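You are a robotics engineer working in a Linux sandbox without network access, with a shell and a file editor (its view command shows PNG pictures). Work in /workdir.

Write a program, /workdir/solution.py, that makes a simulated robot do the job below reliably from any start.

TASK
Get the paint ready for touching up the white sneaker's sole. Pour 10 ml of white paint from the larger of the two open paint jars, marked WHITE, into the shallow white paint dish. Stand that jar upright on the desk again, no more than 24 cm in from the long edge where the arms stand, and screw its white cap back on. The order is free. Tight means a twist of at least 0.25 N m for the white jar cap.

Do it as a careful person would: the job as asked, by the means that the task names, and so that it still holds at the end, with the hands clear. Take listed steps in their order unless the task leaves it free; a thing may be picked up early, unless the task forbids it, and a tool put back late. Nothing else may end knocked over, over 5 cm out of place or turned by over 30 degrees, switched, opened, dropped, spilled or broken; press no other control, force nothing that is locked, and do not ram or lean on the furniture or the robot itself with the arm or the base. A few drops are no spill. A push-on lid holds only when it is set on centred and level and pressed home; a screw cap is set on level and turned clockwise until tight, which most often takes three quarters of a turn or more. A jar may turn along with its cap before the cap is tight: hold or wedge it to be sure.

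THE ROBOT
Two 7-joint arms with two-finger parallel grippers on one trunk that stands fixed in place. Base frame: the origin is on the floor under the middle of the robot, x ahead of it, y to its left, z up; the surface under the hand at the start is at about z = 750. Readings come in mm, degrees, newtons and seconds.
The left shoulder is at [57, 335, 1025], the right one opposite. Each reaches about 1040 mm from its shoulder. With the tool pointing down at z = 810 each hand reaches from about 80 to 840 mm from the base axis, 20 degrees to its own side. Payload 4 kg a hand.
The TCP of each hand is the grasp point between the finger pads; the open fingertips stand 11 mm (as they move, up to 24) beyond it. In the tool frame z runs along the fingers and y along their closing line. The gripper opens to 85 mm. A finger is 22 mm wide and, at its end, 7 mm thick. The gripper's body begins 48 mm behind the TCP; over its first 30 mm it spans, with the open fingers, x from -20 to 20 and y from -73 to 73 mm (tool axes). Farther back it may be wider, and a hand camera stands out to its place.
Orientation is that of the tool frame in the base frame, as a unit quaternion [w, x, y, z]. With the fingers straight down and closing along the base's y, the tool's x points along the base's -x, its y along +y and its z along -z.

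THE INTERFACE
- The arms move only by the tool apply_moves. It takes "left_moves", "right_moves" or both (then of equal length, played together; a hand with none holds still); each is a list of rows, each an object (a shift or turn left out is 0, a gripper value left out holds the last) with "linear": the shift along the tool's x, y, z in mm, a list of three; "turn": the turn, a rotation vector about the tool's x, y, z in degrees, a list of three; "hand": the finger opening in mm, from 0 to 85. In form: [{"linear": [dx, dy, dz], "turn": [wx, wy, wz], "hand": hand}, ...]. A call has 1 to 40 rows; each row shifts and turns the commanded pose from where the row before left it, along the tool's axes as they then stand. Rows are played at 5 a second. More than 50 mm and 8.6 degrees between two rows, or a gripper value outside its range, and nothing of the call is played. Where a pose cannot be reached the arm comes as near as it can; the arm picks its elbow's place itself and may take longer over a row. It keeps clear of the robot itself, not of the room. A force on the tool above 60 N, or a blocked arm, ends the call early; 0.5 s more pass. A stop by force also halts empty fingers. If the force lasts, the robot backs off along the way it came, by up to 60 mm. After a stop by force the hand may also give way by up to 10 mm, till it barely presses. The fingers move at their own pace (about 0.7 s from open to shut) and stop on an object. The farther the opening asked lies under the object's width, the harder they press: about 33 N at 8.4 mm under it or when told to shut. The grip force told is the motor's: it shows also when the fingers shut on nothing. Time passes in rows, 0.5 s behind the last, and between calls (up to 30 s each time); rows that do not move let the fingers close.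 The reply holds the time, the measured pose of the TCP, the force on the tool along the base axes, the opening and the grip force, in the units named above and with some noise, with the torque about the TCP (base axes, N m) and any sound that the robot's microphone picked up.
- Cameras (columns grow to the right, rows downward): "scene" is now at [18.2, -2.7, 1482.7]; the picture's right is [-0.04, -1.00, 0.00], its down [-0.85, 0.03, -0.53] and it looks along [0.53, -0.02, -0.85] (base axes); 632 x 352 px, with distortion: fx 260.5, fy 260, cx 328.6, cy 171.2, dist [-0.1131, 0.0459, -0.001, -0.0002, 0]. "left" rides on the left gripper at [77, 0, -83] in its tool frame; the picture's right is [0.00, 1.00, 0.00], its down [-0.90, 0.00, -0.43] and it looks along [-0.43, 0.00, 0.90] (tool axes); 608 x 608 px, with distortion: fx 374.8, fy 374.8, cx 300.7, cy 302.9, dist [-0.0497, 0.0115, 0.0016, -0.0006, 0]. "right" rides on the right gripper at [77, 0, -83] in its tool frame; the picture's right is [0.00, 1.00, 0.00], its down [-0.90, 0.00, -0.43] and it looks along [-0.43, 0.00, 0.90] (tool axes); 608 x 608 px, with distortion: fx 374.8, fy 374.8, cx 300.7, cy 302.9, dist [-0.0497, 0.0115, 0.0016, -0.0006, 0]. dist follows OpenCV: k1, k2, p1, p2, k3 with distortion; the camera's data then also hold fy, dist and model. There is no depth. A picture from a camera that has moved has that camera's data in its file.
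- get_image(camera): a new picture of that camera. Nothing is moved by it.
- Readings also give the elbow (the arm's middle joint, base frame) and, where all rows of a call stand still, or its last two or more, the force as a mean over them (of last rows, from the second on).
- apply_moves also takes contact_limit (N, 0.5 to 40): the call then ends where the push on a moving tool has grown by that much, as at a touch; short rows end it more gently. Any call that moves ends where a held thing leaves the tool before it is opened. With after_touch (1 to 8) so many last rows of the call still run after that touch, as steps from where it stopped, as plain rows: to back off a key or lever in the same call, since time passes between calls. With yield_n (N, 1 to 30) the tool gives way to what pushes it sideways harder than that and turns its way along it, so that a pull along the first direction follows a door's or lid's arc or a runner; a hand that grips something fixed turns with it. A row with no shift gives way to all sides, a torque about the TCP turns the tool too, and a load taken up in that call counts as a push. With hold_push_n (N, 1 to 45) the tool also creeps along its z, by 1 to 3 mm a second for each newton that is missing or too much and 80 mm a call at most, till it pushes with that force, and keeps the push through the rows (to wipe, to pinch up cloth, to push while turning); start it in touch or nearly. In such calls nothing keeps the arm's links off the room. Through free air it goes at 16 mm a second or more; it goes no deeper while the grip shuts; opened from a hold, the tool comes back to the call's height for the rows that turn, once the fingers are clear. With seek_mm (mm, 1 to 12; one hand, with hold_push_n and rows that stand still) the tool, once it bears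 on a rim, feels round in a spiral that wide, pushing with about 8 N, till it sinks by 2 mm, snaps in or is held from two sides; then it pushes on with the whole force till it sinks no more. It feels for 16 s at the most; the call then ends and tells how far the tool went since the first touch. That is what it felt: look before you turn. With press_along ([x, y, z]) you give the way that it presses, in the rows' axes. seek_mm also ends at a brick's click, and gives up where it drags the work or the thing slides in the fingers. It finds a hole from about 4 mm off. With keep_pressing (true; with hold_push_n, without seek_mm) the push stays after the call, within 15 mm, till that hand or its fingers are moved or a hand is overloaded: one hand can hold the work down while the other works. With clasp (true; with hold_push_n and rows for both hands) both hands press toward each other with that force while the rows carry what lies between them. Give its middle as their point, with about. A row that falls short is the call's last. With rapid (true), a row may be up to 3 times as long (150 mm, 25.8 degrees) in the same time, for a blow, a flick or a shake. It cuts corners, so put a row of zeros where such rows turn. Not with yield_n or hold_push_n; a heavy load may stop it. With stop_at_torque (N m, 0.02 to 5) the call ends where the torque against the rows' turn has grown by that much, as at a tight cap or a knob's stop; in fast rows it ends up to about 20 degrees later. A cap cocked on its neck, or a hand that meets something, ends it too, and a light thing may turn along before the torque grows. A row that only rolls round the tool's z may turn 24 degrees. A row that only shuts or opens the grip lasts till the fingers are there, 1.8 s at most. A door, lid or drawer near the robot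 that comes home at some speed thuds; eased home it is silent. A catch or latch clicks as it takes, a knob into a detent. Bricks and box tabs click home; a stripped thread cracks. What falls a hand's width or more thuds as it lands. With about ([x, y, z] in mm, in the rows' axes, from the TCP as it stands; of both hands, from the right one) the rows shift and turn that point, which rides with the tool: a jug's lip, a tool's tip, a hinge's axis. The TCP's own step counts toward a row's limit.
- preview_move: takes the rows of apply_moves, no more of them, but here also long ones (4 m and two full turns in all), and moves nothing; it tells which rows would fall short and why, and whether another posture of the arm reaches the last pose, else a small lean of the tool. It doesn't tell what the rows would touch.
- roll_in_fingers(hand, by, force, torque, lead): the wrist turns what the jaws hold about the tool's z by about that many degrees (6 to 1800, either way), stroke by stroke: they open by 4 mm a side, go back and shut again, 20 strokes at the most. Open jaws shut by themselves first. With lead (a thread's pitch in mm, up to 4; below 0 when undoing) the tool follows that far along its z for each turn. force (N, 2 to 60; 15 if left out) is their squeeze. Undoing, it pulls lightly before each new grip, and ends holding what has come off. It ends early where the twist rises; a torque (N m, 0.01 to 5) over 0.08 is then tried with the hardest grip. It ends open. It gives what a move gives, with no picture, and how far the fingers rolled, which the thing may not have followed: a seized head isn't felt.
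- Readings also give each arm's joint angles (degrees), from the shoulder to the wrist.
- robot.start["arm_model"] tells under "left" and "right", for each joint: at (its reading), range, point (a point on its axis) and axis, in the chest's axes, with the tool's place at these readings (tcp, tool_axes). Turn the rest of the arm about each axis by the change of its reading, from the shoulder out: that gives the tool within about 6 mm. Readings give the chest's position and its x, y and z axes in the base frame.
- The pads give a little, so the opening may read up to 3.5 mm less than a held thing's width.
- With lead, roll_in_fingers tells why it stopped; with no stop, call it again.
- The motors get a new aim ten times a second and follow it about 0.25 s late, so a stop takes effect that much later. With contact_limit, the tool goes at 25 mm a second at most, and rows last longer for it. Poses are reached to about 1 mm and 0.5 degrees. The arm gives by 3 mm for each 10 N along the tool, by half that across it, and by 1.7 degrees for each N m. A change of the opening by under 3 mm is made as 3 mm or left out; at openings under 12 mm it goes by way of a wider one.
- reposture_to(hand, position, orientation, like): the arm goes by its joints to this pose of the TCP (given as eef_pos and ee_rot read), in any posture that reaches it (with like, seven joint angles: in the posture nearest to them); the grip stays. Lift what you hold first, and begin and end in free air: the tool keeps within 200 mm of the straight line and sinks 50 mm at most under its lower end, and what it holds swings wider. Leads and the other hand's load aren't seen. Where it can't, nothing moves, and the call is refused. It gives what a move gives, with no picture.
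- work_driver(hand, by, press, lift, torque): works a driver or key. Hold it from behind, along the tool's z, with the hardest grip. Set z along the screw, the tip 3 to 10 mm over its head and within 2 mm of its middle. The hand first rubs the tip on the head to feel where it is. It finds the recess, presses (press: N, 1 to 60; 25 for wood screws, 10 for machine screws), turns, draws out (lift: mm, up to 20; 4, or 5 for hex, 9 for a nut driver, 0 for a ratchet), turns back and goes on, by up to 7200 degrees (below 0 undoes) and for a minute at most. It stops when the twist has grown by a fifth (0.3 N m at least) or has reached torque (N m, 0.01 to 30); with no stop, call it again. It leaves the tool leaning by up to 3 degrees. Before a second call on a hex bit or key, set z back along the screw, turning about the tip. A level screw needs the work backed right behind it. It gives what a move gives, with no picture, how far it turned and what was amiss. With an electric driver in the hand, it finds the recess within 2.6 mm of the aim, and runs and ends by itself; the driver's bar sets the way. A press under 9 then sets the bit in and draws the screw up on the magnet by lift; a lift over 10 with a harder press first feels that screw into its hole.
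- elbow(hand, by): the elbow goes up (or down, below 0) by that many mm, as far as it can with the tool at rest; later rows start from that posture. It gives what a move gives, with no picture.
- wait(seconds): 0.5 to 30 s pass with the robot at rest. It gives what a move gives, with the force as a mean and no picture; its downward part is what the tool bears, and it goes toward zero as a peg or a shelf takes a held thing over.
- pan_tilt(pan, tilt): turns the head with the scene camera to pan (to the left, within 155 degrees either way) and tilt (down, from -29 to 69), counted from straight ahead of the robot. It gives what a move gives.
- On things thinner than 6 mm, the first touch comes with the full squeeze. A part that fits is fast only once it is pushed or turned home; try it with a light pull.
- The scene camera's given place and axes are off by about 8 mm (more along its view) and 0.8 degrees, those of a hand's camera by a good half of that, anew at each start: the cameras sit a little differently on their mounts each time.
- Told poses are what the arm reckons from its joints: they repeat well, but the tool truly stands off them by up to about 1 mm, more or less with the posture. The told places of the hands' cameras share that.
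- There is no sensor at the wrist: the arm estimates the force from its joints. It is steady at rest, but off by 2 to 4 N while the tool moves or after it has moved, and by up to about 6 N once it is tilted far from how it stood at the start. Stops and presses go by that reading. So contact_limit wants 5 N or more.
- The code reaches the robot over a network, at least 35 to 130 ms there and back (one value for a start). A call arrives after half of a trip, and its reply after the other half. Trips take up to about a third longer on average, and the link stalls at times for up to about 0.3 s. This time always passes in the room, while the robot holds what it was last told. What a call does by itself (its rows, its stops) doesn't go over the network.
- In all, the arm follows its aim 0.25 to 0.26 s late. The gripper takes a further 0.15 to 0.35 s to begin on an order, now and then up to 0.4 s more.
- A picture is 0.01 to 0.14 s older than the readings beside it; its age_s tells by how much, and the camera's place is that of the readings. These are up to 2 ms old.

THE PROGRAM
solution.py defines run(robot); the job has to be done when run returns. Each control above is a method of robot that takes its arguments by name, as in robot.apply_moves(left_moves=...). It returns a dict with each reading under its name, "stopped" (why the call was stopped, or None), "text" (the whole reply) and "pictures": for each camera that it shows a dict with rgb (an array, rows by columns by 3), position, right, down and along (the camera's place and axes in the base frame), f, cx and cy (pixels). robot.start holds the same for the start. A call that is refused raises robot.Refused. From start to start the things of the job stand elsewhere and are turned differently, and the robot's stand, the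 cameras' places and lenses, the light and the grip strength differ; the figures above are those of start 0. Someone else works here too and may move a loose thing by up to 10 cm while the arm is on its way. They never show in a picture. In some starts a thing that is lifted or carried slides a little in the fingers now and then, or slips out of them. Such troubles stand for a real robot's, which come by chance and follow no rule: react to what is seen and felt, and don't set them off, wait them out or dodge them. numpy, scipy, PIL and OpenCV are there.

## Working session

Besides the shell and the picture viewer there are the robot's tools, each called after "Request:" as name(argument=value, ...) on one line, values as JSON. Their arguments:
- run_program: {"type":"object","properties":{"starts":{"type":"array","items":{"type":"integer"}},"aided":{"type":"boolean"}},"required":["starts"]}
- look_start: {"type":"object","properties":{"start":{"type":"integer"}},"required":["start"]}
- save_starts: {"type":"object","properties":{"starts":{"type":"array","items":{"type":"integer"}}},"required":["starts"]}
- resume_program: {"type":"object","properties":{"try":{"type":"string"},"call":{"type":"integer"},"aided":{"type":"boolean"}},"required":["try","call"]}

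Start 0 reads:
time: 0.0
left_eef_pos: [469.9, 273.3, 1067.7]
left_ee_rot: [0.0, 0.001, 1.0, 0.0]
left_ft_force: [0.0, 0.0, 0.0]
left_ft_torque: [0.0, 0.0, 0.0]
left_gripper_width: 85.3
left_grasp_force: 0.0
left_joint angles: [-31.9, 23.9, -59.4, 84.5, 20.6, 83.3, 152.3]
left_elbow: [196.0, 423.9, 1412.1]
right_eef_pos: [430.2, -162.6, 1105.4]
right_ee_rot: [0.0, 0.0, 1.0, 0.0]
right_ft_force: [0.0, 0.0, 0.0]
right_ft_torque: [0.0, 0.0, 0.0]
right_gripper_width: 85.3
right_grasp_force: 0.1
right_joint angles: [0.6, 15.4, -32.1, 80.1, 8.1, 86.8, 147.8]
right_elbow: [168.0, -335.2, 1431.1]
chest position: [-0.0, -0.0, 1024.9]
chest axes: [[1.0, -0.0004, 0.0], [0.0004, 1.0, 0.0], [0.0, 0.0, 1.0]]
head pan, tilt: [-2.1, 58.1]
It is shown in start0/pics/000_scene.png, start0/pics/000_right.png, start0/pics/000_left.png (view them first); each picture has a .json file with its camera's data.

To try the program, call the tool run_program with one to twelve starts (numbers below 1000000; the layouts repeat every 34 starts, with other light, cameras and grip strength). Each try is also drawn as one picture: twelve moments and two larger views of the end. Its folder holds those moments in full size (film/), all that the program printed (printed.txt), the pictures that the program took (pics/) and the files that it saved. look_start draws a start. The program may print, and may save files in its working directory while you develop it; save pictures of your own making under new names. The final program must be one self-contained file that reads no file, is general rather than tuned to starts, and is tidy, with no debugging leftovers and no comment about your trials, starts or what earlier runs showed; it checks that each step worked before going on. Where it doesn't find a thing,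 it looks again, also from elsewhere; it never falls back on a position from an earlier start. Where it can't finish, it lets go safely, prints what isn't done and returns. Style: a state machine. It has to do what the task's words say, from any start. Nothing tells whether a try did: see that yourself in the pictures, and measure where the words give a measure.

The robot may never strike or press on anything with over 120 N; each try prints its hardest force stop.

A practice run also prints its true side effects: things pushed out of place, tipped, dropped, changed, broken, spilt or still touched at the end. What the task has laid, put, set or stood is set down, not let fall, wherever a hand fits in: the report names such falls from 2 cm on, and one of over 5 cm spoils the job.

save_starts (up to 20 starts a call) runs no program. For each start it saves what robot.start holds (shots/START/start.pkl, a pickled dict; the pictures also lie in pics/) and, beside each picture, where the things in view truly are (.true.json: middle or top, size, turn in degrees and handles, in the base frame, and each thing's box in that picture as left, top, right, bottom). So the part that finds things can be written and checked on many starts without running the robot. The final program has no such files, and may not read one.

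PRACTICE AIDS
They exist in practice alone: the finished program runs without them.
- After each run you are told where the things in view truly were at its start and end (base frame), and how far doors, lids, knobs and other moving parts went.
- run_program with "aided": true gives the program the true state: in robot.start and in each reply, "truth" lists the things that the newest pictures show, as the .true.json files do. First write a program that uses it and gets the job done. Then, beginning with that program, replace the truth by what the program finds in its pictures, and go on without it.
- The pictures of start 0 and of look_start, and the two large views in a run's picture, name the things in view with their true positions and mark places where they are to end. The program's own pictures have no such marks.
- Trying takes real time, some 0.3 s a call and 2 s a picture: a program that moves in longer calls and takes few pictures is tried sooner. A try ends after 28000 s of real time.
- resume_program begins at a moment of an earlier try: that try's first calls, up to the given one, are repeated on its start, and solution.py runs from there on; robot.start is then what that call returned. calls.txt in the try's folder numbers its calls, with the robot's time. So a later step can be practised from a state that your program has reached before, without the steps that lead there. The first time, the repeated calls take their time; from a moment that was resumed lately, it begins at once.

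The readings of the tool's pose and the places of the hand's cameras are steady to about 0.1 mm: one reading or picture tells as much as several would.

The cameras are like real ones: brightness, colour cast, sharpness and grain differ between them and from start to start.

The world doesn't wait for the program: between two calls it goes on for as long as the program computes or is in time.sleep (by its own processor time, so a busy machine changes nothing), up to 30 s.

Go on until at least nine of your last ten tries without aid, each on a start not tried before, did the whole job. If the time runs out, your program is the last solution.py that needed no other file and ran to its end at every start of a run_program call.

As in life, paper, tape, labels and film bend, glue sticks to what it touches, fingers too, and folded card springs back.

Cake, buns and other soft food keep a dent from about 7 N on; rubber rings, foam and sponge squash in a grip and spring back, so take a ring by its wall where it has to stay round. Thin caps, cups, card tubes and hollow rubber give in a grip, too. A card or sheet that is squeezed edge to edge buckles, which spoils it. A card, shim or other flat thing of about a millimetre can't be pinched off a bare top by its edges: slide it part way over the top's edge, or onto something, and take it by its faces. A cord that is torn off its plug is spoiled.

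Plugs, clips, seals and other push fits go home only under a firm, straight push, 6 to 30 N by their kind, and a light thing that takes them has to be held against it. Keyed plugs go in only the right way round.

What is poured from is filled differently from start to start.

```bash
cd /workdir && ls -laR . | head -50 && cat start0/pics/*.json | head -150; nproc; free -g; python3 -c "import numpy, scipy, cv2, PIL, sys; print(sys.version, numpy.__version__, scipy.__version__, cv2.__version__, PIL.__version__)"
```

```text
.:
total 16
drwxr-xr-x  4 agent agent 4096 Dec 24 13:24 .
drwxr-xr-x 22 root  root  4096 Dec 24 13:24 ..
drwxr-xr-x  2 agent agent 4096 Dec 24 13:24 pics
drwxr-xr-x  3 agent agent 4096 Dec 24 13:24 start0

./pics:
total 8
drwxr-xr-x 2 agent agent 4096 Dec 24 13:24 .
drwxr-xr-x 4 agent agent 4096 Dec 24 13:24 ..

./start0:
total 12
drwxr-xr-x 3 agent agent 4096 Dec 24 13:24 .
drwxr-xr-x 4 agent agent 4096 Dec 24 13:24 ..
drwxr-xr-x 2 agent agent 4096 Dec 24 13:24 pics

./start0/pics:
total 1372
drwxr-xr-x 2 agent agent   4096 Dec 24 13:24 .
drwxr-xr-x 3 agent agent   4096 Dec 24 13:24 ..
-rw-r--r-- 1 agent agent    274 Jan  1  1970 000_left.json
-rw-r--r-- 1 agent agent 443838 Jan  1  1970 000_left.png
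-rw-r--r-- 1 agent agent    273 Jan  1  1970 000_right.json
-rw-r--r-- 1 agent agent 569550 Jan  1  1970 000_right.png
-rw-r--r-- 1 agent agent    274 Jan  1  1970 000_scene.json
-rw-r--r-- 1 agent agent 362021 Jan  1  1970 000_scene.png
{"position": [393.8, 273.3, 1150.8], "right": [-0.0002, 1.0, -0.0017], "down": [0.9031, 0.0009, 0.4294], "along": [0.4294, -0.0014, -0.9031], "f": 374.8, "cx": 300.7, "cy": 302.9, "fy": 374.8, "dist": [-0.0497, 0.0115, 0.0016, -0.0006, 0], "model": "radial", "age_s": 0.045}{"position": [353.7, -163.2, 1187.9], "right": [-0.0014, 1.0, -0.0029], "down": [0.9033, 0.0025, 0.429], "along": [0.429, -0.0019, -0.9033], "f": 374.8, "cx": 300.7, "cy": 302.9, "fy": 374.8, "dist": [-0.0497, 0.0115, 0.0016, -0.0006, 0], "model": "radial", "age_s": 0.036}{"position": [18.2, -2.7, 1482.7], "right": [-0.0367, -0.9993, 0.0], "down": [-0.8483, 0.0311, -0.5285], "along": [0.5282, -0.0194, -0.8489], "f": 260.5, "cx": 328.6, "cy": 171.2, "fy": 260.0, "dist": [-0.1131, 0.0459, -0.001, -0.0002, 0], "model": "radial", "age_s": 0.044}2
               total        used        free      shared  buff/cache   available
Mem:               3           0           3           0           0           3
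Swap:              0           0           0
3.13.15 (main, Aug  5 2026, 12:25:43) [GCC 15.3.0] 2.3.5 1.16.1 4.12.0 12.3.0
```

View /workdir/start0/pics/000_scene.png

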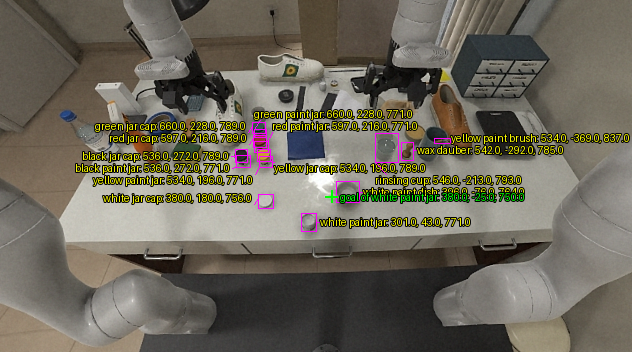

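View /workdir/start0/pics/000_right.png

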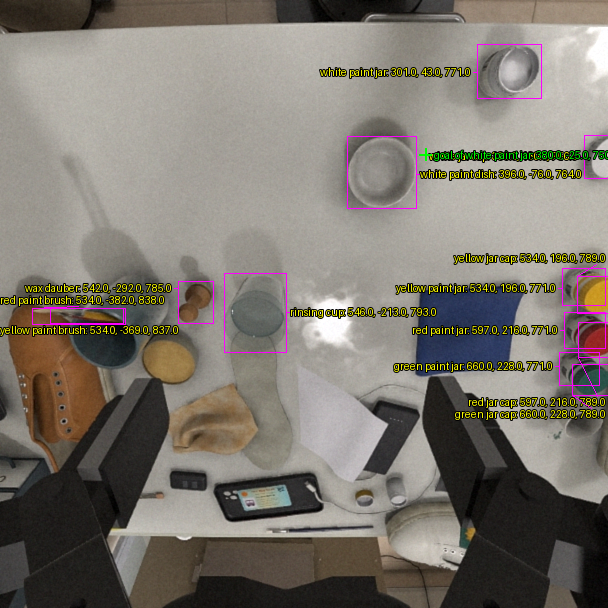

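View /workdir/start0/pics/000_left.png

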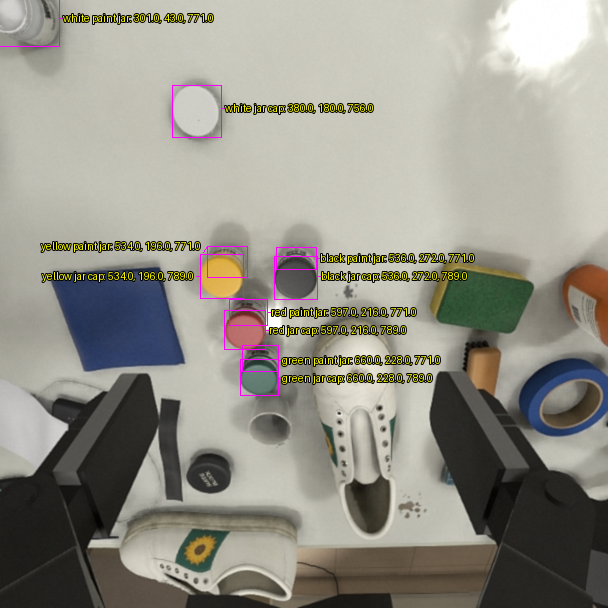

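Request:
save_starts(starts=[0,1,2,3,4,5,6,7,8,9,10,11,12,13,14,15,16,17,18,19])

```text
shots/0: start.pkl, pics/000_scene.true.json, pics/000_right.true.json, pics/000_left.true.json
shots/1: start.pkl, pics/000_scene.true.json, pics/000_right.true.json, pics/000_left.true.json
shots/2: start.pkl, pics/000_scene.true.json, pics/000_right.true.json, pics/000_left.true.json
shots/3: start.pkl, pics/000_scene.true.json, pics/000_right.true.json, pics/000_left.true.json
shots/4: start.pkl, pics/000_scene.true.json, pics/000_right.true.json, pics/000_left.true.json
shots/5: start.pkl, pics/000_scene.true.json, pics/000_right.true.json, pics/000_left.true.json
shots/6: start.pkl, pics/000_scene.true.json, pics/000_right.true.json, pics/000_left.true.json
shots/7: start.pkl, pics/000_scene.true.json, pics/000_right.true.json, pics/000_left.true.json
shots/8: start.pkl, pics/000_scene.true.json, pics/000_right.true.json, pics/000_left.true.json
shots/9: start.pkl, pics/000_scene.true.json, pics/000_right.true.json, pics/000_left.true.json
shots/10: start.pkl, pics/000_scene.true.json, pics/000_right.true.json, pics/000_left.true.json
shots/11: start.pkl, pics/000_scene.true.json, pics/000_right.true.json, pics/000_left.true.json
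shots/12: start.pkl, pics/000_scene.true.json, pics/000_right.true.json, pics/000_left.true.json
shots/13: start.pkl, pics/000_scene.true.json, pics/000_right.true.json, pics/000_left.true.json
shots/14: start.pkl, pics/000_scene.true.json, pics/000_right.true.json, pics/000_left.true.json
shots/15: start.pkl, pics/000_scene.true.json, pics/000_right.true.json, pics/000_left.true.json
shots/16: start.pkl, pics/000_scene.true.json, pics/000_right.true.json, pics/000_left.true.json
shots/17: start.pkl, pics/000_scene.true.json, pics/000_right.true.json, pics/000_left.true.json
shots/18: start.pkl, pics/000_scene.true.json, pics/000_right.true.json, pics/000_left.true.json
shots/19: start.pkl, pics/000_scene.true.json, pics/000_right.true.json, pics/000_left.true.json
```

Request:
look_start(start=1)

```text
time: 0.0
left_eef_pos: [490.4, 234.0, 1051.9]
left_ee_rot: [0.0, 0.001, 1.0, 0.0]
left_ft_force: [0.0, 0.0, 0.0]
left_ft_torque: [0.0, 0.0, 0.0]
left_gripper_width: 85.2
left_grasp_force: 0.1
left_joint angles: [-9.0, 21.4, -31.4, 82.3, 11.1, 79.4, 157.3]
left_elbow: [208.0, 360.1, 1418.1]
right_eef_pos: [424.4, -177.4, 1104.0]
right_ee_rot: [0.0, 0.001, 1.0, 0.001]
right_ft_force: [0.0, 0.0, 0.0]
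right_ft_torque: [0.0, 0.0, 0.0]
right_gripper_width: 85.2
right_grasp_force: 0.0
right_joint angles: [-13.0, 16.6, -48.5, 82.0, 12.3, 86.8, 144.9]
right_elbow: [171.1, -363.0, 1429.0]
chest position: [0.1, 0.1, 1024.7]
chest axes: [[1.0, -0.0004, 0.0], [0.0004, 1.0, 0.0], [0.0, 0.0, 1.0]]
head pan, tilt: [33.0, 65.1]
pictures: runs/002_start1/pics/000_scene.png, runs/002_start1/pics/000_right.png, runs/002_start1/pics/000_left.png
```

```bash
cd /workdir && ls shots/0 shots/0/pics && cat shots/0/pics/000_scene.true.json && echo && python3 -c "
import pickle,pprint
d=pickle.load(open('shots/0/start.pkl','rb'))
for k,v in d.items():
    if k=='pictures':
        for c,p in v.items(): print(c,{a:(b.shape if hasattr(b,'shape') and a=='rgb' else b) for a,b in p.items()})
    else: print(k, repr(v))
"
```

```text
shots/0:
pics
start.pkl

shots/0/pics:
000_left.json
000_left.png
000_left.true.json
000_right.json
000_right.png
000_right.true.json
000_scene.json
000_scene.png
000_scene.true.json
{"time_s": 0.0, "things": [{"name": "white paint jar", "centre": [301.0, 43.0, 771.0], "size": [42.0, 42.0, 42.0], "yaw": -163.0, "tilt": 0, "foot_top_z": [750.0, 792.0], "box": [301, 213, 316, 231]}, {"name": "white paint dish", "centre": [396.0, -76.0, 764.0], "size": [72.0, 70.0, 29.0], "yaw": -131.0, "tilt": 0, "foot_top_z": [750.0, 779.0], "box": [336, 181, 359, 202]}, {"name": "bare desk edge", "top": [380.0, -25.0, 750.0], "size": [240.0, 1720.0], "yaw": 180.0}, {"name": "black jar cap", "centre": [536.0, 272.0, 789.0], "size": [44.0, 43.0, 12.0], "yaw": -90.0, "tilt": 0, "foot_top_z": [783.0, 795.0], "box": [235, 149, 247, 162]}, {"name": "yellow jar cap", "centre": [534.0, 196.0, 789.0], "size": [44.0, 43.0, 12.0], "yaw": -90.0, "tilt": 0, "foot_top_z": [783.0, 795.0], "box":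 [257, 149, 270, 161]}, {"name": "black paint jar", "centre": [536.0, 272.0, 771.0], "size": [42.0, 42.0, 42.0], "yaw": -90.0, "tilt": 0, "foot_top_z": [750.0, 792.0], "box": [236, 155, 250, 167]}, {"name": "red jar cap", "centre": [597.0, 216.0, 789.0], "size": [44.0, 43.0, 12.0], "yaw": -90.0, "tilt": 0, "foot_top_z": [783.0, 795.0], "box": [253, 135, 266, 147]}, {"name": "yellow paint jar", "centre": [534.0, 196.0, 771.0], "size": [42.0, 42.0, 42.0], "yaw": -90.0, "tilt": 0, "foot_top_z": [750.0, 792.0], "box": [259, 156, 272, 167]}, {"name": "red paint jar", "centre": [597.0, 216.0, 771.0], "size": [42.0, 42.0, 42.0], "yaw": -90.0, "tilt": 0, "foot_top_z": [750.0, 792.0], "box": [254, 141, 268, 152]}, {"name": "white jar cap", "centre": [380.0, 180.0, 756.0], "size": [44.0, 43.0, 12.0], "yaw": 180.0, "tilt": 0, "foot_top_z": [750.0, 762.0], "box": [258, 194, 273, 208]}, {"name": "green jar cap", "centre": [660.0, 228.0, 789.0], "size": [44.0, 43.0, 12.0], "yaw": -90.0, "tilt": 0, "foot_top_z": [783.0, 795.0], "box": [252, 122, 265, 133]}, {"name": "rinsing cup", "centre": [546.0, -213.0, 793.0], "size": [68.0, 66.0, 85.0], "yaw": 180.0, "tilt": 0, "foot_top_z": [750.0, 835.0], "box": [375, 133, 398, 162]}, {"name": "yellow paint brush", "centre": [534.0, -369.0, 837.0], "size": [190.0, 7.0, 7.0], "yaw": -178.0, "tilt": 58, "foot_top_z": [755.0, 920.0], "box": [434, 138, 450, 143]}, {"name": "red paint brush", "centre": [534.0, -382.0, 838.0], "size": [190.0, 13.0, 7.0], "yaw": 179.0, "tilt": 58, "foot_top_z": [755.0, 920.0]}, {"name": "green paint jar", "centre": [660.0, 228.0, 771.0], "size": [42.0, 42.0, 42.0], "yaw": -90.0, "tilt": 0, "foot_top_z": [750.0, 792.0], "box": [254, 129, 266, 137]}, {"name": "wax dauber", "centre": [542.0, -292.0, 785.0], "size": [32.0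, 32.0, 70.0], "yaw": 180.0, "tilt": 0, "foot_top_z": [750.0, 820.0], "box": [401, 142, 413, 160]}]}
stopped None
text 'time: 0.0\nleft_eef_pos: [469.9, 273.3, 1067.7]\nleft_ee_rot: [0.0, 0.001, 1.0, 0.0]\nleft_ft_force: [0.0, 0.0, 0.0]\nleft_ft_torque: [0.0, 0.0, 0.0]\nleft_gripper_width: 85.3\nleft_grasp_force: 0.0\nleft_joint angles: [-31.9, 23.9, -59.4, 84.5, 20.6, 83.3, 152.3]\nleft_elbow: [196.0, 423.9, 1412.1]\nright_eef_pos: [430.2, -162.6, 1105.4]\nright_ee_rot: [0.0, 0.0, 1.0, 0.0]\nright_ft_force: [0.0, 0.0, 0.0]\nright_ft_torque: [0.0, 0.0, 0.0]\nright_gripper_width: 85.3\nright_grasp_force: 0.1\nright_joint angles: [0.6, 15.4, -32.1, 80.1, 8.1, 86.8, 147.8]\nright_elbow: [168.0, -335.2, 1431.1]\nchest position: [-0.0, -0.0, 1024.9]\nchest axes: [[1.0, -0.0004, 0.0], [0.0004, 1.0, 0.0], [0.0, 0.0, 1.0]]\nhead pan, tilt: [-2.1, 58.1]'
time 0.0
left_eef_pos [469.9, 273.3, 1067.7]
left_ee_rot [0.0, 0.001, 1.0, 0.0]
left_ft_force [0.0, 0.0, 0.0]
left_ft_torque [0.0, 0.0, 0.0]
left_gripper_width 85.3
left_grasp_force 0.0
left_joint angles [-31.9, 23.9, -59.4, 84.5, 20.6, 83.3, 152.3]
left_elbow [196.0, 423.9, 1412.1]
right_eef_pos [430.2, -162.6, 1105.4]
right_ee_rot [0.0, 0.0, 1.0, 0.0]
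right_ft_force [0.0, 0.0, 0.0]
right_ft_torque [0.0, 0.0, 0.0]
right_gripper_width 85.3
right_grasp_force 0.1
right_joint angles [0.6, 15.4, -32.1, 80.1, 8.1, 86.8, 147.8]
right_elbow [168.0, -335.2, 1431.1]
chest position [-0.0, -0.0, 1024.9]
chest axes [[1.0, -0.0004, 0.0], [0.0004, 1.0, 0.0], [0.0, 0.0, 1.0]]
head pan, tilt [-2.1, 58.1]
scene {'position': array([  18.2,   -2.7, 1482.7]), 'right': array([-0.0367, -0.9993,  0.    ]), 'down': array([-0.8483,  0.0311, -0.5285]), 'along': array([ 0.5282, -0.0194, -0.8489]), 'f': 260.5, 'cx': 328.6, 'cy': 171.2, 'fy': 260.0, 'dist': array([-0.1131,  0.0459, -0.001 , -0.0002,  0.    ]), 'model': 'radial', 'age_s': 0.044, 'rgb': (352, 632, 3)}
right {'position': array([ 353.7, -163.2, 1187.9]), 'right': array([-0.0014,  1.    , -0.0029]), 'down': array([0.9033, 0.0025, 0.429 ]), 'along': array([ 0.429 , -0.0019, -0.9033]), 'f': 374.8, 'cx': 300.7, 'cy': 302.9, 'fy': 374.8, 'dist': array([-0.0497,  0.0115,  0.0016, -0.0006,  0.    ]), 'model': 'radial', 'age_s': 0.036, 'rgb': (608, 608, 3)}
left {'position': array([ 393.8,  273.3, 1150.8]), 'right': array([-2.0e-04,  1.0e+00, -1.7e-03]), 'down': array([9.031e-01, 9.000e-04, 4.294e-01]), 'along': array([ 0.4294, -0.0014, -0.9031]), 'f': 374.8, 'cx': 300.7, 'cy': 302.9, 'fy': 374.8, 'dist': array([-0.0497,  0.0115,  0.0016, -0.0006,  0.    ]), 'model': 'radial', 'age_s': 0.045, 'rgb': (608, 608, 3)}
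arm_model {'left': {'at': [-31.86, 23.9, -59.4, 84.47, 20.58, 83.28, 152.27], 'range': [[-175.0, 175.0], [-126.0, 126.0], [-175.0, 175.0], [2.0, 145.0], [-175.0, 175.0], [-117.0, 117.0], [-175.0, 175.0]], 'point': [[60.0, 330.0, -128.4], [57.2, 334.6, 0.0], [126.2, 385.0, 192.3], [196.0, 424.5, 386.9], [376.6, 322.7, 364.7], [469.7, 273.6, 352.3], [469.6, 273.5, 184.9]], 'axis': [[0.0, 0.0, -1.0], [-0.5278, 0.8494, 0.0], [0.3441, 0.2138, 0.9143], [0.3997, 0.8478, -0.3486], [0.8788, -0.4625, -0.1171], [0.4658, 0.8849, 0.0005], [0.0002, 0.0004, -1.0]], 'slides': [False, False, False, False, False, False, False], 'tcp': [469.6, 273.6, 42.8], 'tool_axes': [[-1.0, 0.0005, -0.0002], [0.0005, 1.0, 0.0004], [0.0002, 0.0004, -1.0]]}, 'right': {'at': [0.58, 15.35, -32.13, 80.15, 8.14, 86.83, 147.82], 'range': [[-175.0, 175.0], [-126.0, 126.0], [-175.0, 175.0], [2.0, 145.0], [-175.0, 175.0], [-117.0, 117.0], [-175.0, 175.0]], 'point': [[60.0, -330.0, -128.4], [60.1, -335.4, 0.0], [115.8, -341.2, 202.9], [168.2, -335.3, 406.6], [340.9, -218.9, 395.9], [430.3, -162.3, 390.0], [430.1, -162.3, 222.5]], 'axis': [[0.0, 0.0, 1.0], [-0.0102, 0.9999, 0.0], [-0.2648, -0.0027, -0.9643], [-0.5214, 0.8416, 0.1408], [-0.8445, -0.5326, 0.0559], [-0.5334, 0.8458, -0.0005], [0.0002, 0.0008, 1.0]], 'slides': [False, False, False, False, False, False, False], 'tcp': [430.1, -162.4, 80.5], 'tool_axes': [[-1.0, -0.001, 0.0002], [-0.001, 1.0, -0.0008], [-0.0002, -0.0008, -1.0]]}}
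```

Request:
save_starts(starts=[20,21,22,23,24,25,26,27,28,29,30,31,32,33])

```text
shots/20: start.pkl, pics/000_scene.true.json, pics/000_right.true.json, pics/000_left.true.json
shots/21: start.pkl, pics/000_scene.true.json, pics/000_right.true.json, pics/000_left.true.json
shots/22: start.pkl, pics/000_scene.true.json, pics/000_right.true.json, pics/000_left.true.json
shots/23: start.pkl, pics/000_scene.true.json, pics/000_right.true.json, pics/000_left.true.json
shots/24: start.pkl, pics/000_scene.true.json, pics/000_right.true.json, pics/000_left.true.json
shots/25: start.pkl, pics/000_scene.true.json, pics/000_right.true.json, pics/000_left.true.json
shots/26: start.pkl, pics/000_scene.true.json, pics/000_right.true.json, pics/000_left.true.json
shots/27: start.pkl, pics/000_scene.true.json, pics/000_right.true.json, pics/000_left.true.json
shots/28: start.pkl, pics/000_scene.true.json, pics/000_right.true.json, pics/000_left.true.json
shots/29: start.pkl, pics/000_scene.true.json, pics/000_right.true.json, pics/000_left.true.json
shots/30: start.pkl, pics/000_scene.true.json, pics/000_right.true.json, pics/000_left.true.json
shots/31: start.pkl, pics/000_scene.true.json, pics/000_right.true.json, pics/000_left.true.json
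shots/32: start.pkl, pics/000_scene.true.json, pics/000_right.true.json, pics/000_left.true.json
shots/33: start.pkl, pics/000_scene.true.json, pics/000_right.true.json, pics/000_left.true.json
```

View /workdir/runs/002_start1/pics/000_scene.png

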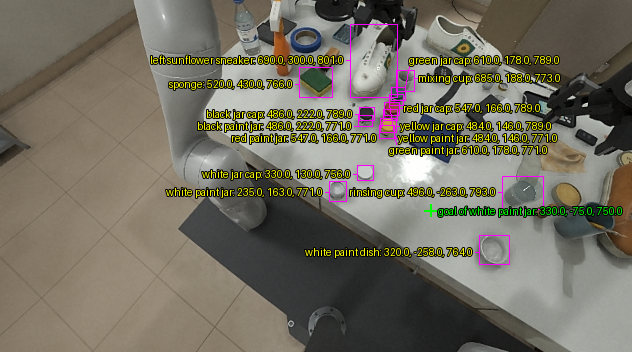

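```bash
cd /workdir && cat > tab.py <<'E'
import json,pickle,glob,numpy as np
names=set()
for s in range(34):
    T={}
    for c in ['scene','left','right']:
        for t in json.load(open(f'shots/{s}/pics/000_{c}.true.json'))['things']:
            T[t['name']]=t; names.add(t['name'])
    d=pickle.load(open(f'shots/{s}/start.pkl','rb'))
    def g(n):
        t=T.get(n)
        if not t: return None
        return [int(v) for v in t.get('centre',t.get('top'))], t['size'], t['yaw']
    print(s,'J',g('white paint jar'),'D',g('white paint dish'),'C',g('white jar cap'),'E',g('bare desk edge'), d['head pan, tilt'], d['left_eef_pos'], d['right_eef_pos'])
print(names)
E
python3 tab.py
```

```text
0 J ([301, 43, 771], [42.0, 42.0, 42.0], -163.0) D ([396, -76, 764], [72.0, 70.0, 29.0], -131.0) C ([380, 180, 756], [44.0, 43.0, 12.0], 180.0) E ([380, -25, 750], [240.0, 1720.0], 180.0) [-2.1, 58.1] [469.9, 273.3, 1067.7] [430.2, -162.6, 1105.4]
1 J ([235, 163, 771], [42.0, 42.0, 42.0], -111.0) D ([320, -258, 764], [72.0, 70.0, 29.0], -15.0) C ([330, 130, 756], [44.0, 43.0, 12.0], 180.0) E ([330, -75, 750], [240.0, 1720.0], 180.0) [33.0, 65.1] [490.4, 234.0, 1051.9] [424.4, -177.4, 1104.0]
2 J ([400, 74, 771], [42.0, 42.0, 42.0], -8.0) D ([387, -151, 764], [72.0, 70.0, 29.0], 170.0) C None E ([330, -75, 750], [240.0, 1720.0], 180.0) [25.4, 52.0] [485.6, 244.2, 1058.2] [419.7, -186.6, 1095.1]
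3 J ([358, 2, 771], [42.0, 42.0, 42.0], -121.0) D ([370, -387, 764], [72.0, 70.0, 29.0], -76.0) C None E ([330, -125, 750], [240.0, 1720.0], -180.0) [19.3, 56.6] [543.5, -10.5, 1086.6] [438.2, -448.8, 1074.8]
4 J ([404, -134, 771], [42.0, 42.0, 42.0], 157.0) D ([299, -184, 764], [72.0, 70.0, 29.0], 117.0) C ([330, 80, 756], [44.0, 43.0, 12.0], -180.0) E ([330, -125, 750], [240.0, 1720.0], -180.0) [39.5, 59.1] [374.9, 26.2, 1040.6] [435.2, -451.2, 1094.0]
5 J ([449, 74, 771], [42.0, 42.0, 42.0], 144.0) D ([284, -256, 764], [72.0, 70.0, 29.0], 71.0) C None E ([330, -75, 750], [240.0, 1720.0], 180.0) [26.3, 57.1] [450.8, 89.6, 1100.3] [460.2, -289.3, 1071.8]
6 J ([405, 56, 771], [42.0, 42.0, 42.0], 170.0) D ([257, -196, 764], [72.0, 70.0, 29.0], 51.0) C None E ([330, -125, 750], [240.0, 1720.0], 180.0) [25.1, 61.2] [520.8, 152.2, 1013.1] [474.9, -264.2, 1044.4]
7 J ([333, -102, 771], [42.0, 42.0, 42.0], -37.0) D ([259, -291, 764], [72.0, 70.0, 29.0], -117.0) C ([330, 130, 756], [44.0, 43.0, 12.0], 180.0) E ([330, -75, 750], [240.0, 1720.0], 180.0) [24.0, 65.3] [374.7, -34.5, 1039.0] [437.5, -439.8, 1108.8]
8 J ([408, -10, 771], [42.0, 42.0, 42.0], -148.0) D ([382, -356, 764], [72.0, 70.0, 29.0], -14.0) C ([330, 130, 756], [44.0, 43.0, 12.0], -180.0) E ([330, -75, 750], [240.0, 1720.0], -180.0) [28.4, 58.4] [452.2, 88.1, 1072.2] [465.8, -419.2, 1083.1]
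9 J ([231, -27, 771], [42.0, 42.0, 42.0], -177.0) D ([261, -249, 764], [72.0, 70.0, 29.0], -87.0) C ([330, 80, 756], [44.0, 43.0, 12.0], 180.0) E ([330, -125, 750], [240.0, 1720.0], 180.0) [33.8, 65.9] [454.3, 70.4, 1077.9] [460.1, -425.7, 1105.3]
10 J ([406, -115, 771], [42.0, 42.0, 42.0], 177.0) D ([257, -69, 764], [72.0, 70.0, 29.0], 117.0) C ([330, 130, 756], [44.0, 43.0, 12.0], 180.0) E ([330, -75, 750], [240.0, 1720.0], 180.0) [43.7, 60.4] [520.5, 154.2, 1019.4] [446.2, -310.7, 1102.3]
11 J ([408, 182, 771], [42.0, 42.0, 42.0], 120.0) D ([356, -71, 764], [72.0, 70.0, 29.0], -7.0) C None E ([330, -125, 750], [240.0, 1720.0], 180.0) [51.4, 64.9] [497.8, 381.8, 1024.3] [449.0, -98.1, 1057.5]
12 J ([359, -1, 771], [42.0, 42.0, 42.0], -92.0) D ([488, -207, 764], [72.0, 70.0, 29.0], -120.0) C ([380, 80, 756], [44.0, 43.0, 12.0], 180.0) E ([380, -125, 750], [240.0, 1720.0], 180.0) [16.5, 66.4] [450.3, 91.6, 1043.6] [442.4, -315.3, 1063.4]
13 J ([298, 62, 771], [42.0, 42.0, 42.0], -163.0) D ([250, -178, 764], [72.0, 70.0, 29.0], 70.0) C None E ([330, -25, 750], [240.0, 1720.0], 180.0) [0.1, 67.8] [487.0, 241.1, 1073.5] [469.3, -274.3, 1040.8]
14 J ([449, -146, 771], [42.0, 42.0, 42.0], 127.0) D ([271, -122, 764], [72.0, 70.0, 29.0], -134.0) C None E ([330, -75, 750], [240.0, 1720.0], 180.0) [30.5, 62.9] [537.7, 79.3, 1035.0] [508.7, -413.6, 1076.8]
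15 J ([359, -85, 771], [42.0, 42.0, 42.0], -138.0) D ([486, -196, 764], [72.0, 70.0, 29.0], 175.0) C ([380, 80, 756], [44.0, 43.0, 12.0], 180.0) E ([380, -125, 750], [240.0, 1720.0], 180.0) [20.5, 50.7] [446.8, 109.6, 1033.0] [449.2, -306.0, 1088.9]
16 J ([419, 34, 771], [42.0, 42.0, 42.0], -150.0) D ([261, -179, 764], [72.0, 70.0, 29.0], -149.0) C ([330, 180, 756], [44.0, 43.0, 12.0], -180.0) E ([330, -25, 750], [240.0, 1720.0], -180.0) [-3.8, 68.4] [500.6, 212.4, 1018.7] [417.2, -194.4, 1100.9]
17 J ([438, -18, 771], [42.0, 42.0, 42.0], -143.0) D ([383, -130, 764], [72.0, 70.0, 29.0], -33.0) C ([330, 180, 756], [44.0, 43.0, 12.0], 180.0) E ([330, -25, 750], [240.0, 1720.0], 180.0) [-1.0, 51.5] [436.0, 145.8, 1116.5] [497.9, -218.6, 1055.0]
18 J ([330, -141, 771], [42.0, 42.0, 42.0], -129.0) D ([390, -259, 764], [72.0, 70.0, 29.0], -165.0) C ([330, 80, 756], [44.0, 43.0, 12.0], -180.0) E ([330, -125, 750], [240.0, 1720.0], -180.0) [14.0, 51.4] [376.2, -8.0, 1109.5] [409.2, -474.7, 1119.2]
19 J ([246, -104, 771], [42.0, 42.0, 42.0], 0.0) D ([356, -221, 764], [72.0, 70.0, 29.0], -64.0) C None E ([330, -75, 750], [240.0, 1720.0], -180.0) [25.3, 62.0] [539.7, 61.4, 1106.2] [438.7, -472.1, 1089.3]
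20 J ([449, -34, 771], [42.0, 42.0, 42.0], -131.0) D ([307, -156, 764], [72.0, 70.0, 29.0], -43.0) C ([380, 80, 756], [44.0, 43.0, 12.0], 180.0) E ([380, -125, 750], [240.0, 1720.0], 180.0) [21.7, 62.2] [522.5, 149.7, 1018.5] [473.9, -266.4, 1017.7]
21 J ([430, 49, 771], [42.0, 42.0, 42.0], -4.0) D ([386, -224, 764], [72.0, 70.0, 29.0], -80.0) C None E ([330, 25, 750], [240.0, 1720.0], -180.0) [0.4, 66.6] [436.1, 147.0, 1083.7] [561.8, -347.7, 1009.8]
22 J ([423, -61, 771], [42.0, 42.0, 42.0], -28.0) D ([425, 32, 764], [72.0, 70.0, 29.0], 23.0) C ([380, 130, 756], [44.0, 43.0, 12.0], 180.0) E ([380, -75, 750], [240.0, 1720.0], 180.0) [43.6, 58.7] [483.2, 249.2, 1038.6] [432.7, -155.6, 1090.5]
23 J ([222, 21, 771], [42.0, 42.0, 42.0], -79.0) D ([255, -161, 764], [72.0, 70.0, 29.0], 71.0) C ([330, 80, 756], [44.0, 43.0, 12.0], 180.0) E ([330, -125, 750], [240.0, 1720.0], 180.0) [35.8, 68.8] [441.1, 129.1, 1054.3] [451.5, -301.8, 1083.8]
24 J ([397, -214, 771], [42.0, 42.0, 42.0], -77.0) D ([271, -41, 764], [72.0, 70.0, 29.0], 95.0) C ([330, 80, 756], [44.0, 43.0, 12.0], 180.0) E ([330, -125, 750], [240.0, 1720.0], 180.0) [38.9, 66.2] [450.8, 90.0, 1037.9] [429.8, -332.7, 1072.7]
25 J ([231, -183, 771], [42.0, 42.0, 42.0], -176.0) D ([313, -152, 764], [72.0, 70.0, 29.0], -20.0) C ([330, 80, 756], [44.0, 43.0, 12.0], 180.0) E ([330, -125, 750], [240.0, 1720.0], 180.0) [20.3, 67.2] [376.3, -13.1, 1029.6] [439.2, -457.3, 1087.9]
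26 J ([305, 74, 771], [42.0, 42.0, 42.0], 170.0) D ([401, -9, 764], [72.0, 70.0, 29.0], -103.0) C ([380, 130, 756], [44.0, 43.0, 12.0], 180.0) E ([380, -75, 750], [240.0, 1720.0], 180.0) [37.2, 61.3] [467.0, 277.7, 1017.9] [447.2, -108.8, 1032.7]
27 J ([256, 172, 771], [42.0, 42.0, 42.0], 58.0) D ([250, -92, 764], [72.0, 70.0, 29.0], -55.0) C None E ([330, -25, 750], [240.0, 1720.0], -180.0) [-2.0, 65.5] [482.1, 438.0, 1017.8] [373.6, -43.7, 1034.9]
28 J ([253, -74, 771], [42.0, 42.0, 42.0], 174.0) D ([274, -185, 764], [72.0, 70.0, 29.0], -57.0) C ([330, 130, 756], [44.0, 43.0, 12.0], 180.0) E ([330, -75, 750], [240.0, 1720.0], 180.0) [15.7, 64.1] [454.7, 68.8, 1070.9] [434.5, -327.5, 1097.1]
29 J ([421, 48, 771], [42.0, 42.0, 42.0], -76.0) D ([266, -154, 764], [72.0, 70.0, 29.0], -12.0) C ([330, 80, 756], [44.0, 43.0, 12.0], 180.0) E ([330, -125, 750], [240.0, 1720.0], 180.0) [32.4, 65.4] [502.2, 207.4, 1018.1] [398.5, -230.0, 1107.0]
30 J ([268, -47, 771], [42.0, 42.0, 42.0], -87.0) D ([271, -274, 764], [72.0, 70.0, 29.0], -49.0) C ([330, 80, 756], [44.0, 43.0, 12.0], 180.0) E ([330, -125, 750], [240.0, 1720.0], 180.0) [21.6, 67.7] [376.6, 14.0, 1027.3] [398.1, -457.4, 1057.4]
31 J ([400, 44, 771], [42.0, 42.0, 42.0], 19.0) D ([328, -164, 764], [72.0, 70.0, 29.0], 107.0) C ([330, 130, 756], [44.0, 43.0, 12.0], 180.0) E ([330, -75, 750], [240.0, 1720.0], 180.0) [27.5, 65.1] [507.9, 193.3, 1015.6] [406.4, -215.1, 1106.6]
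32 J ([456, -119, 771], [42.0, 42.0, 42.0], 23.0) D ([260, -171, 764], [72.0, 70.0, 29.0], -172.0) C ([330, 180, 756], [44.0, 43.0, 12.0], 180.0) E ([330, -25, 750], [240.0, 1720.0], 180.0) [-1.7, 60.3] [374.7, 35.1, 1023.0] [450.9, -302.7, 1084.7]
33 J ([279, -71, 771], [42.0, 42.0, 42.0], 156.0) D ([284, -182, 764], [72.0, 70.0, 29.0], 100.0) C ([380, 180, 756], [44.0, 43.0, 12.0], -180.0) E ([380, -25, 750], [240.0, 1720.0], -180.0) [-3.0, 67.6] [454.4, 70.3, 1101.8] [493.3, -387.1, 1035.5]
{'yellow jar cap', 'lid', 'yellow paint jar', 'mixing cup', 'sponge', 'green paint jar', 'black jar cap', 'masking tape', 'water bottle', 'small spray bottle', 'brown sneaker', 'folded cleaning cloth', 'wax dauber', 'yellow paint brush', 'small spray bottle trigger', 'brush pot', 'white jar cap', 'shoe brush', 'red paint brush', 'stained rag', 'red paint jar', 'bare desk edge', 'red jar cap', 'rinsing cup', 'open wax tin', 'white paint dish', 'left sunflower sneaker', 'black paint jar', 'white paint jar', 'green jar cap', 'grey insole'}
```

```bash
cd /workdir && mkdir -p v && python3 -c "
import cv2,numpy as np,pickle
for k in range(0,34,12):
    ims=[]
    for s in range(k,k+12):
        if s<34:
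            im=pickle.load(open(f'shots/{s}/start.pkl','rb'))['pictures']['scene']['rgb'][:,:,::-1].copy()
            cv2.putText(im,str(s),(5,25),0,0.9,(0,255,255),2)
        else: im=np.zeros_like(im)
        ims.append(im)
    cv2.imwrite(f'v/scenes{k}.png',np.vstack([np.hstack(ims[i:i+3]) for i in range(0,12,3)]))
"
```

```text
(no output)
```

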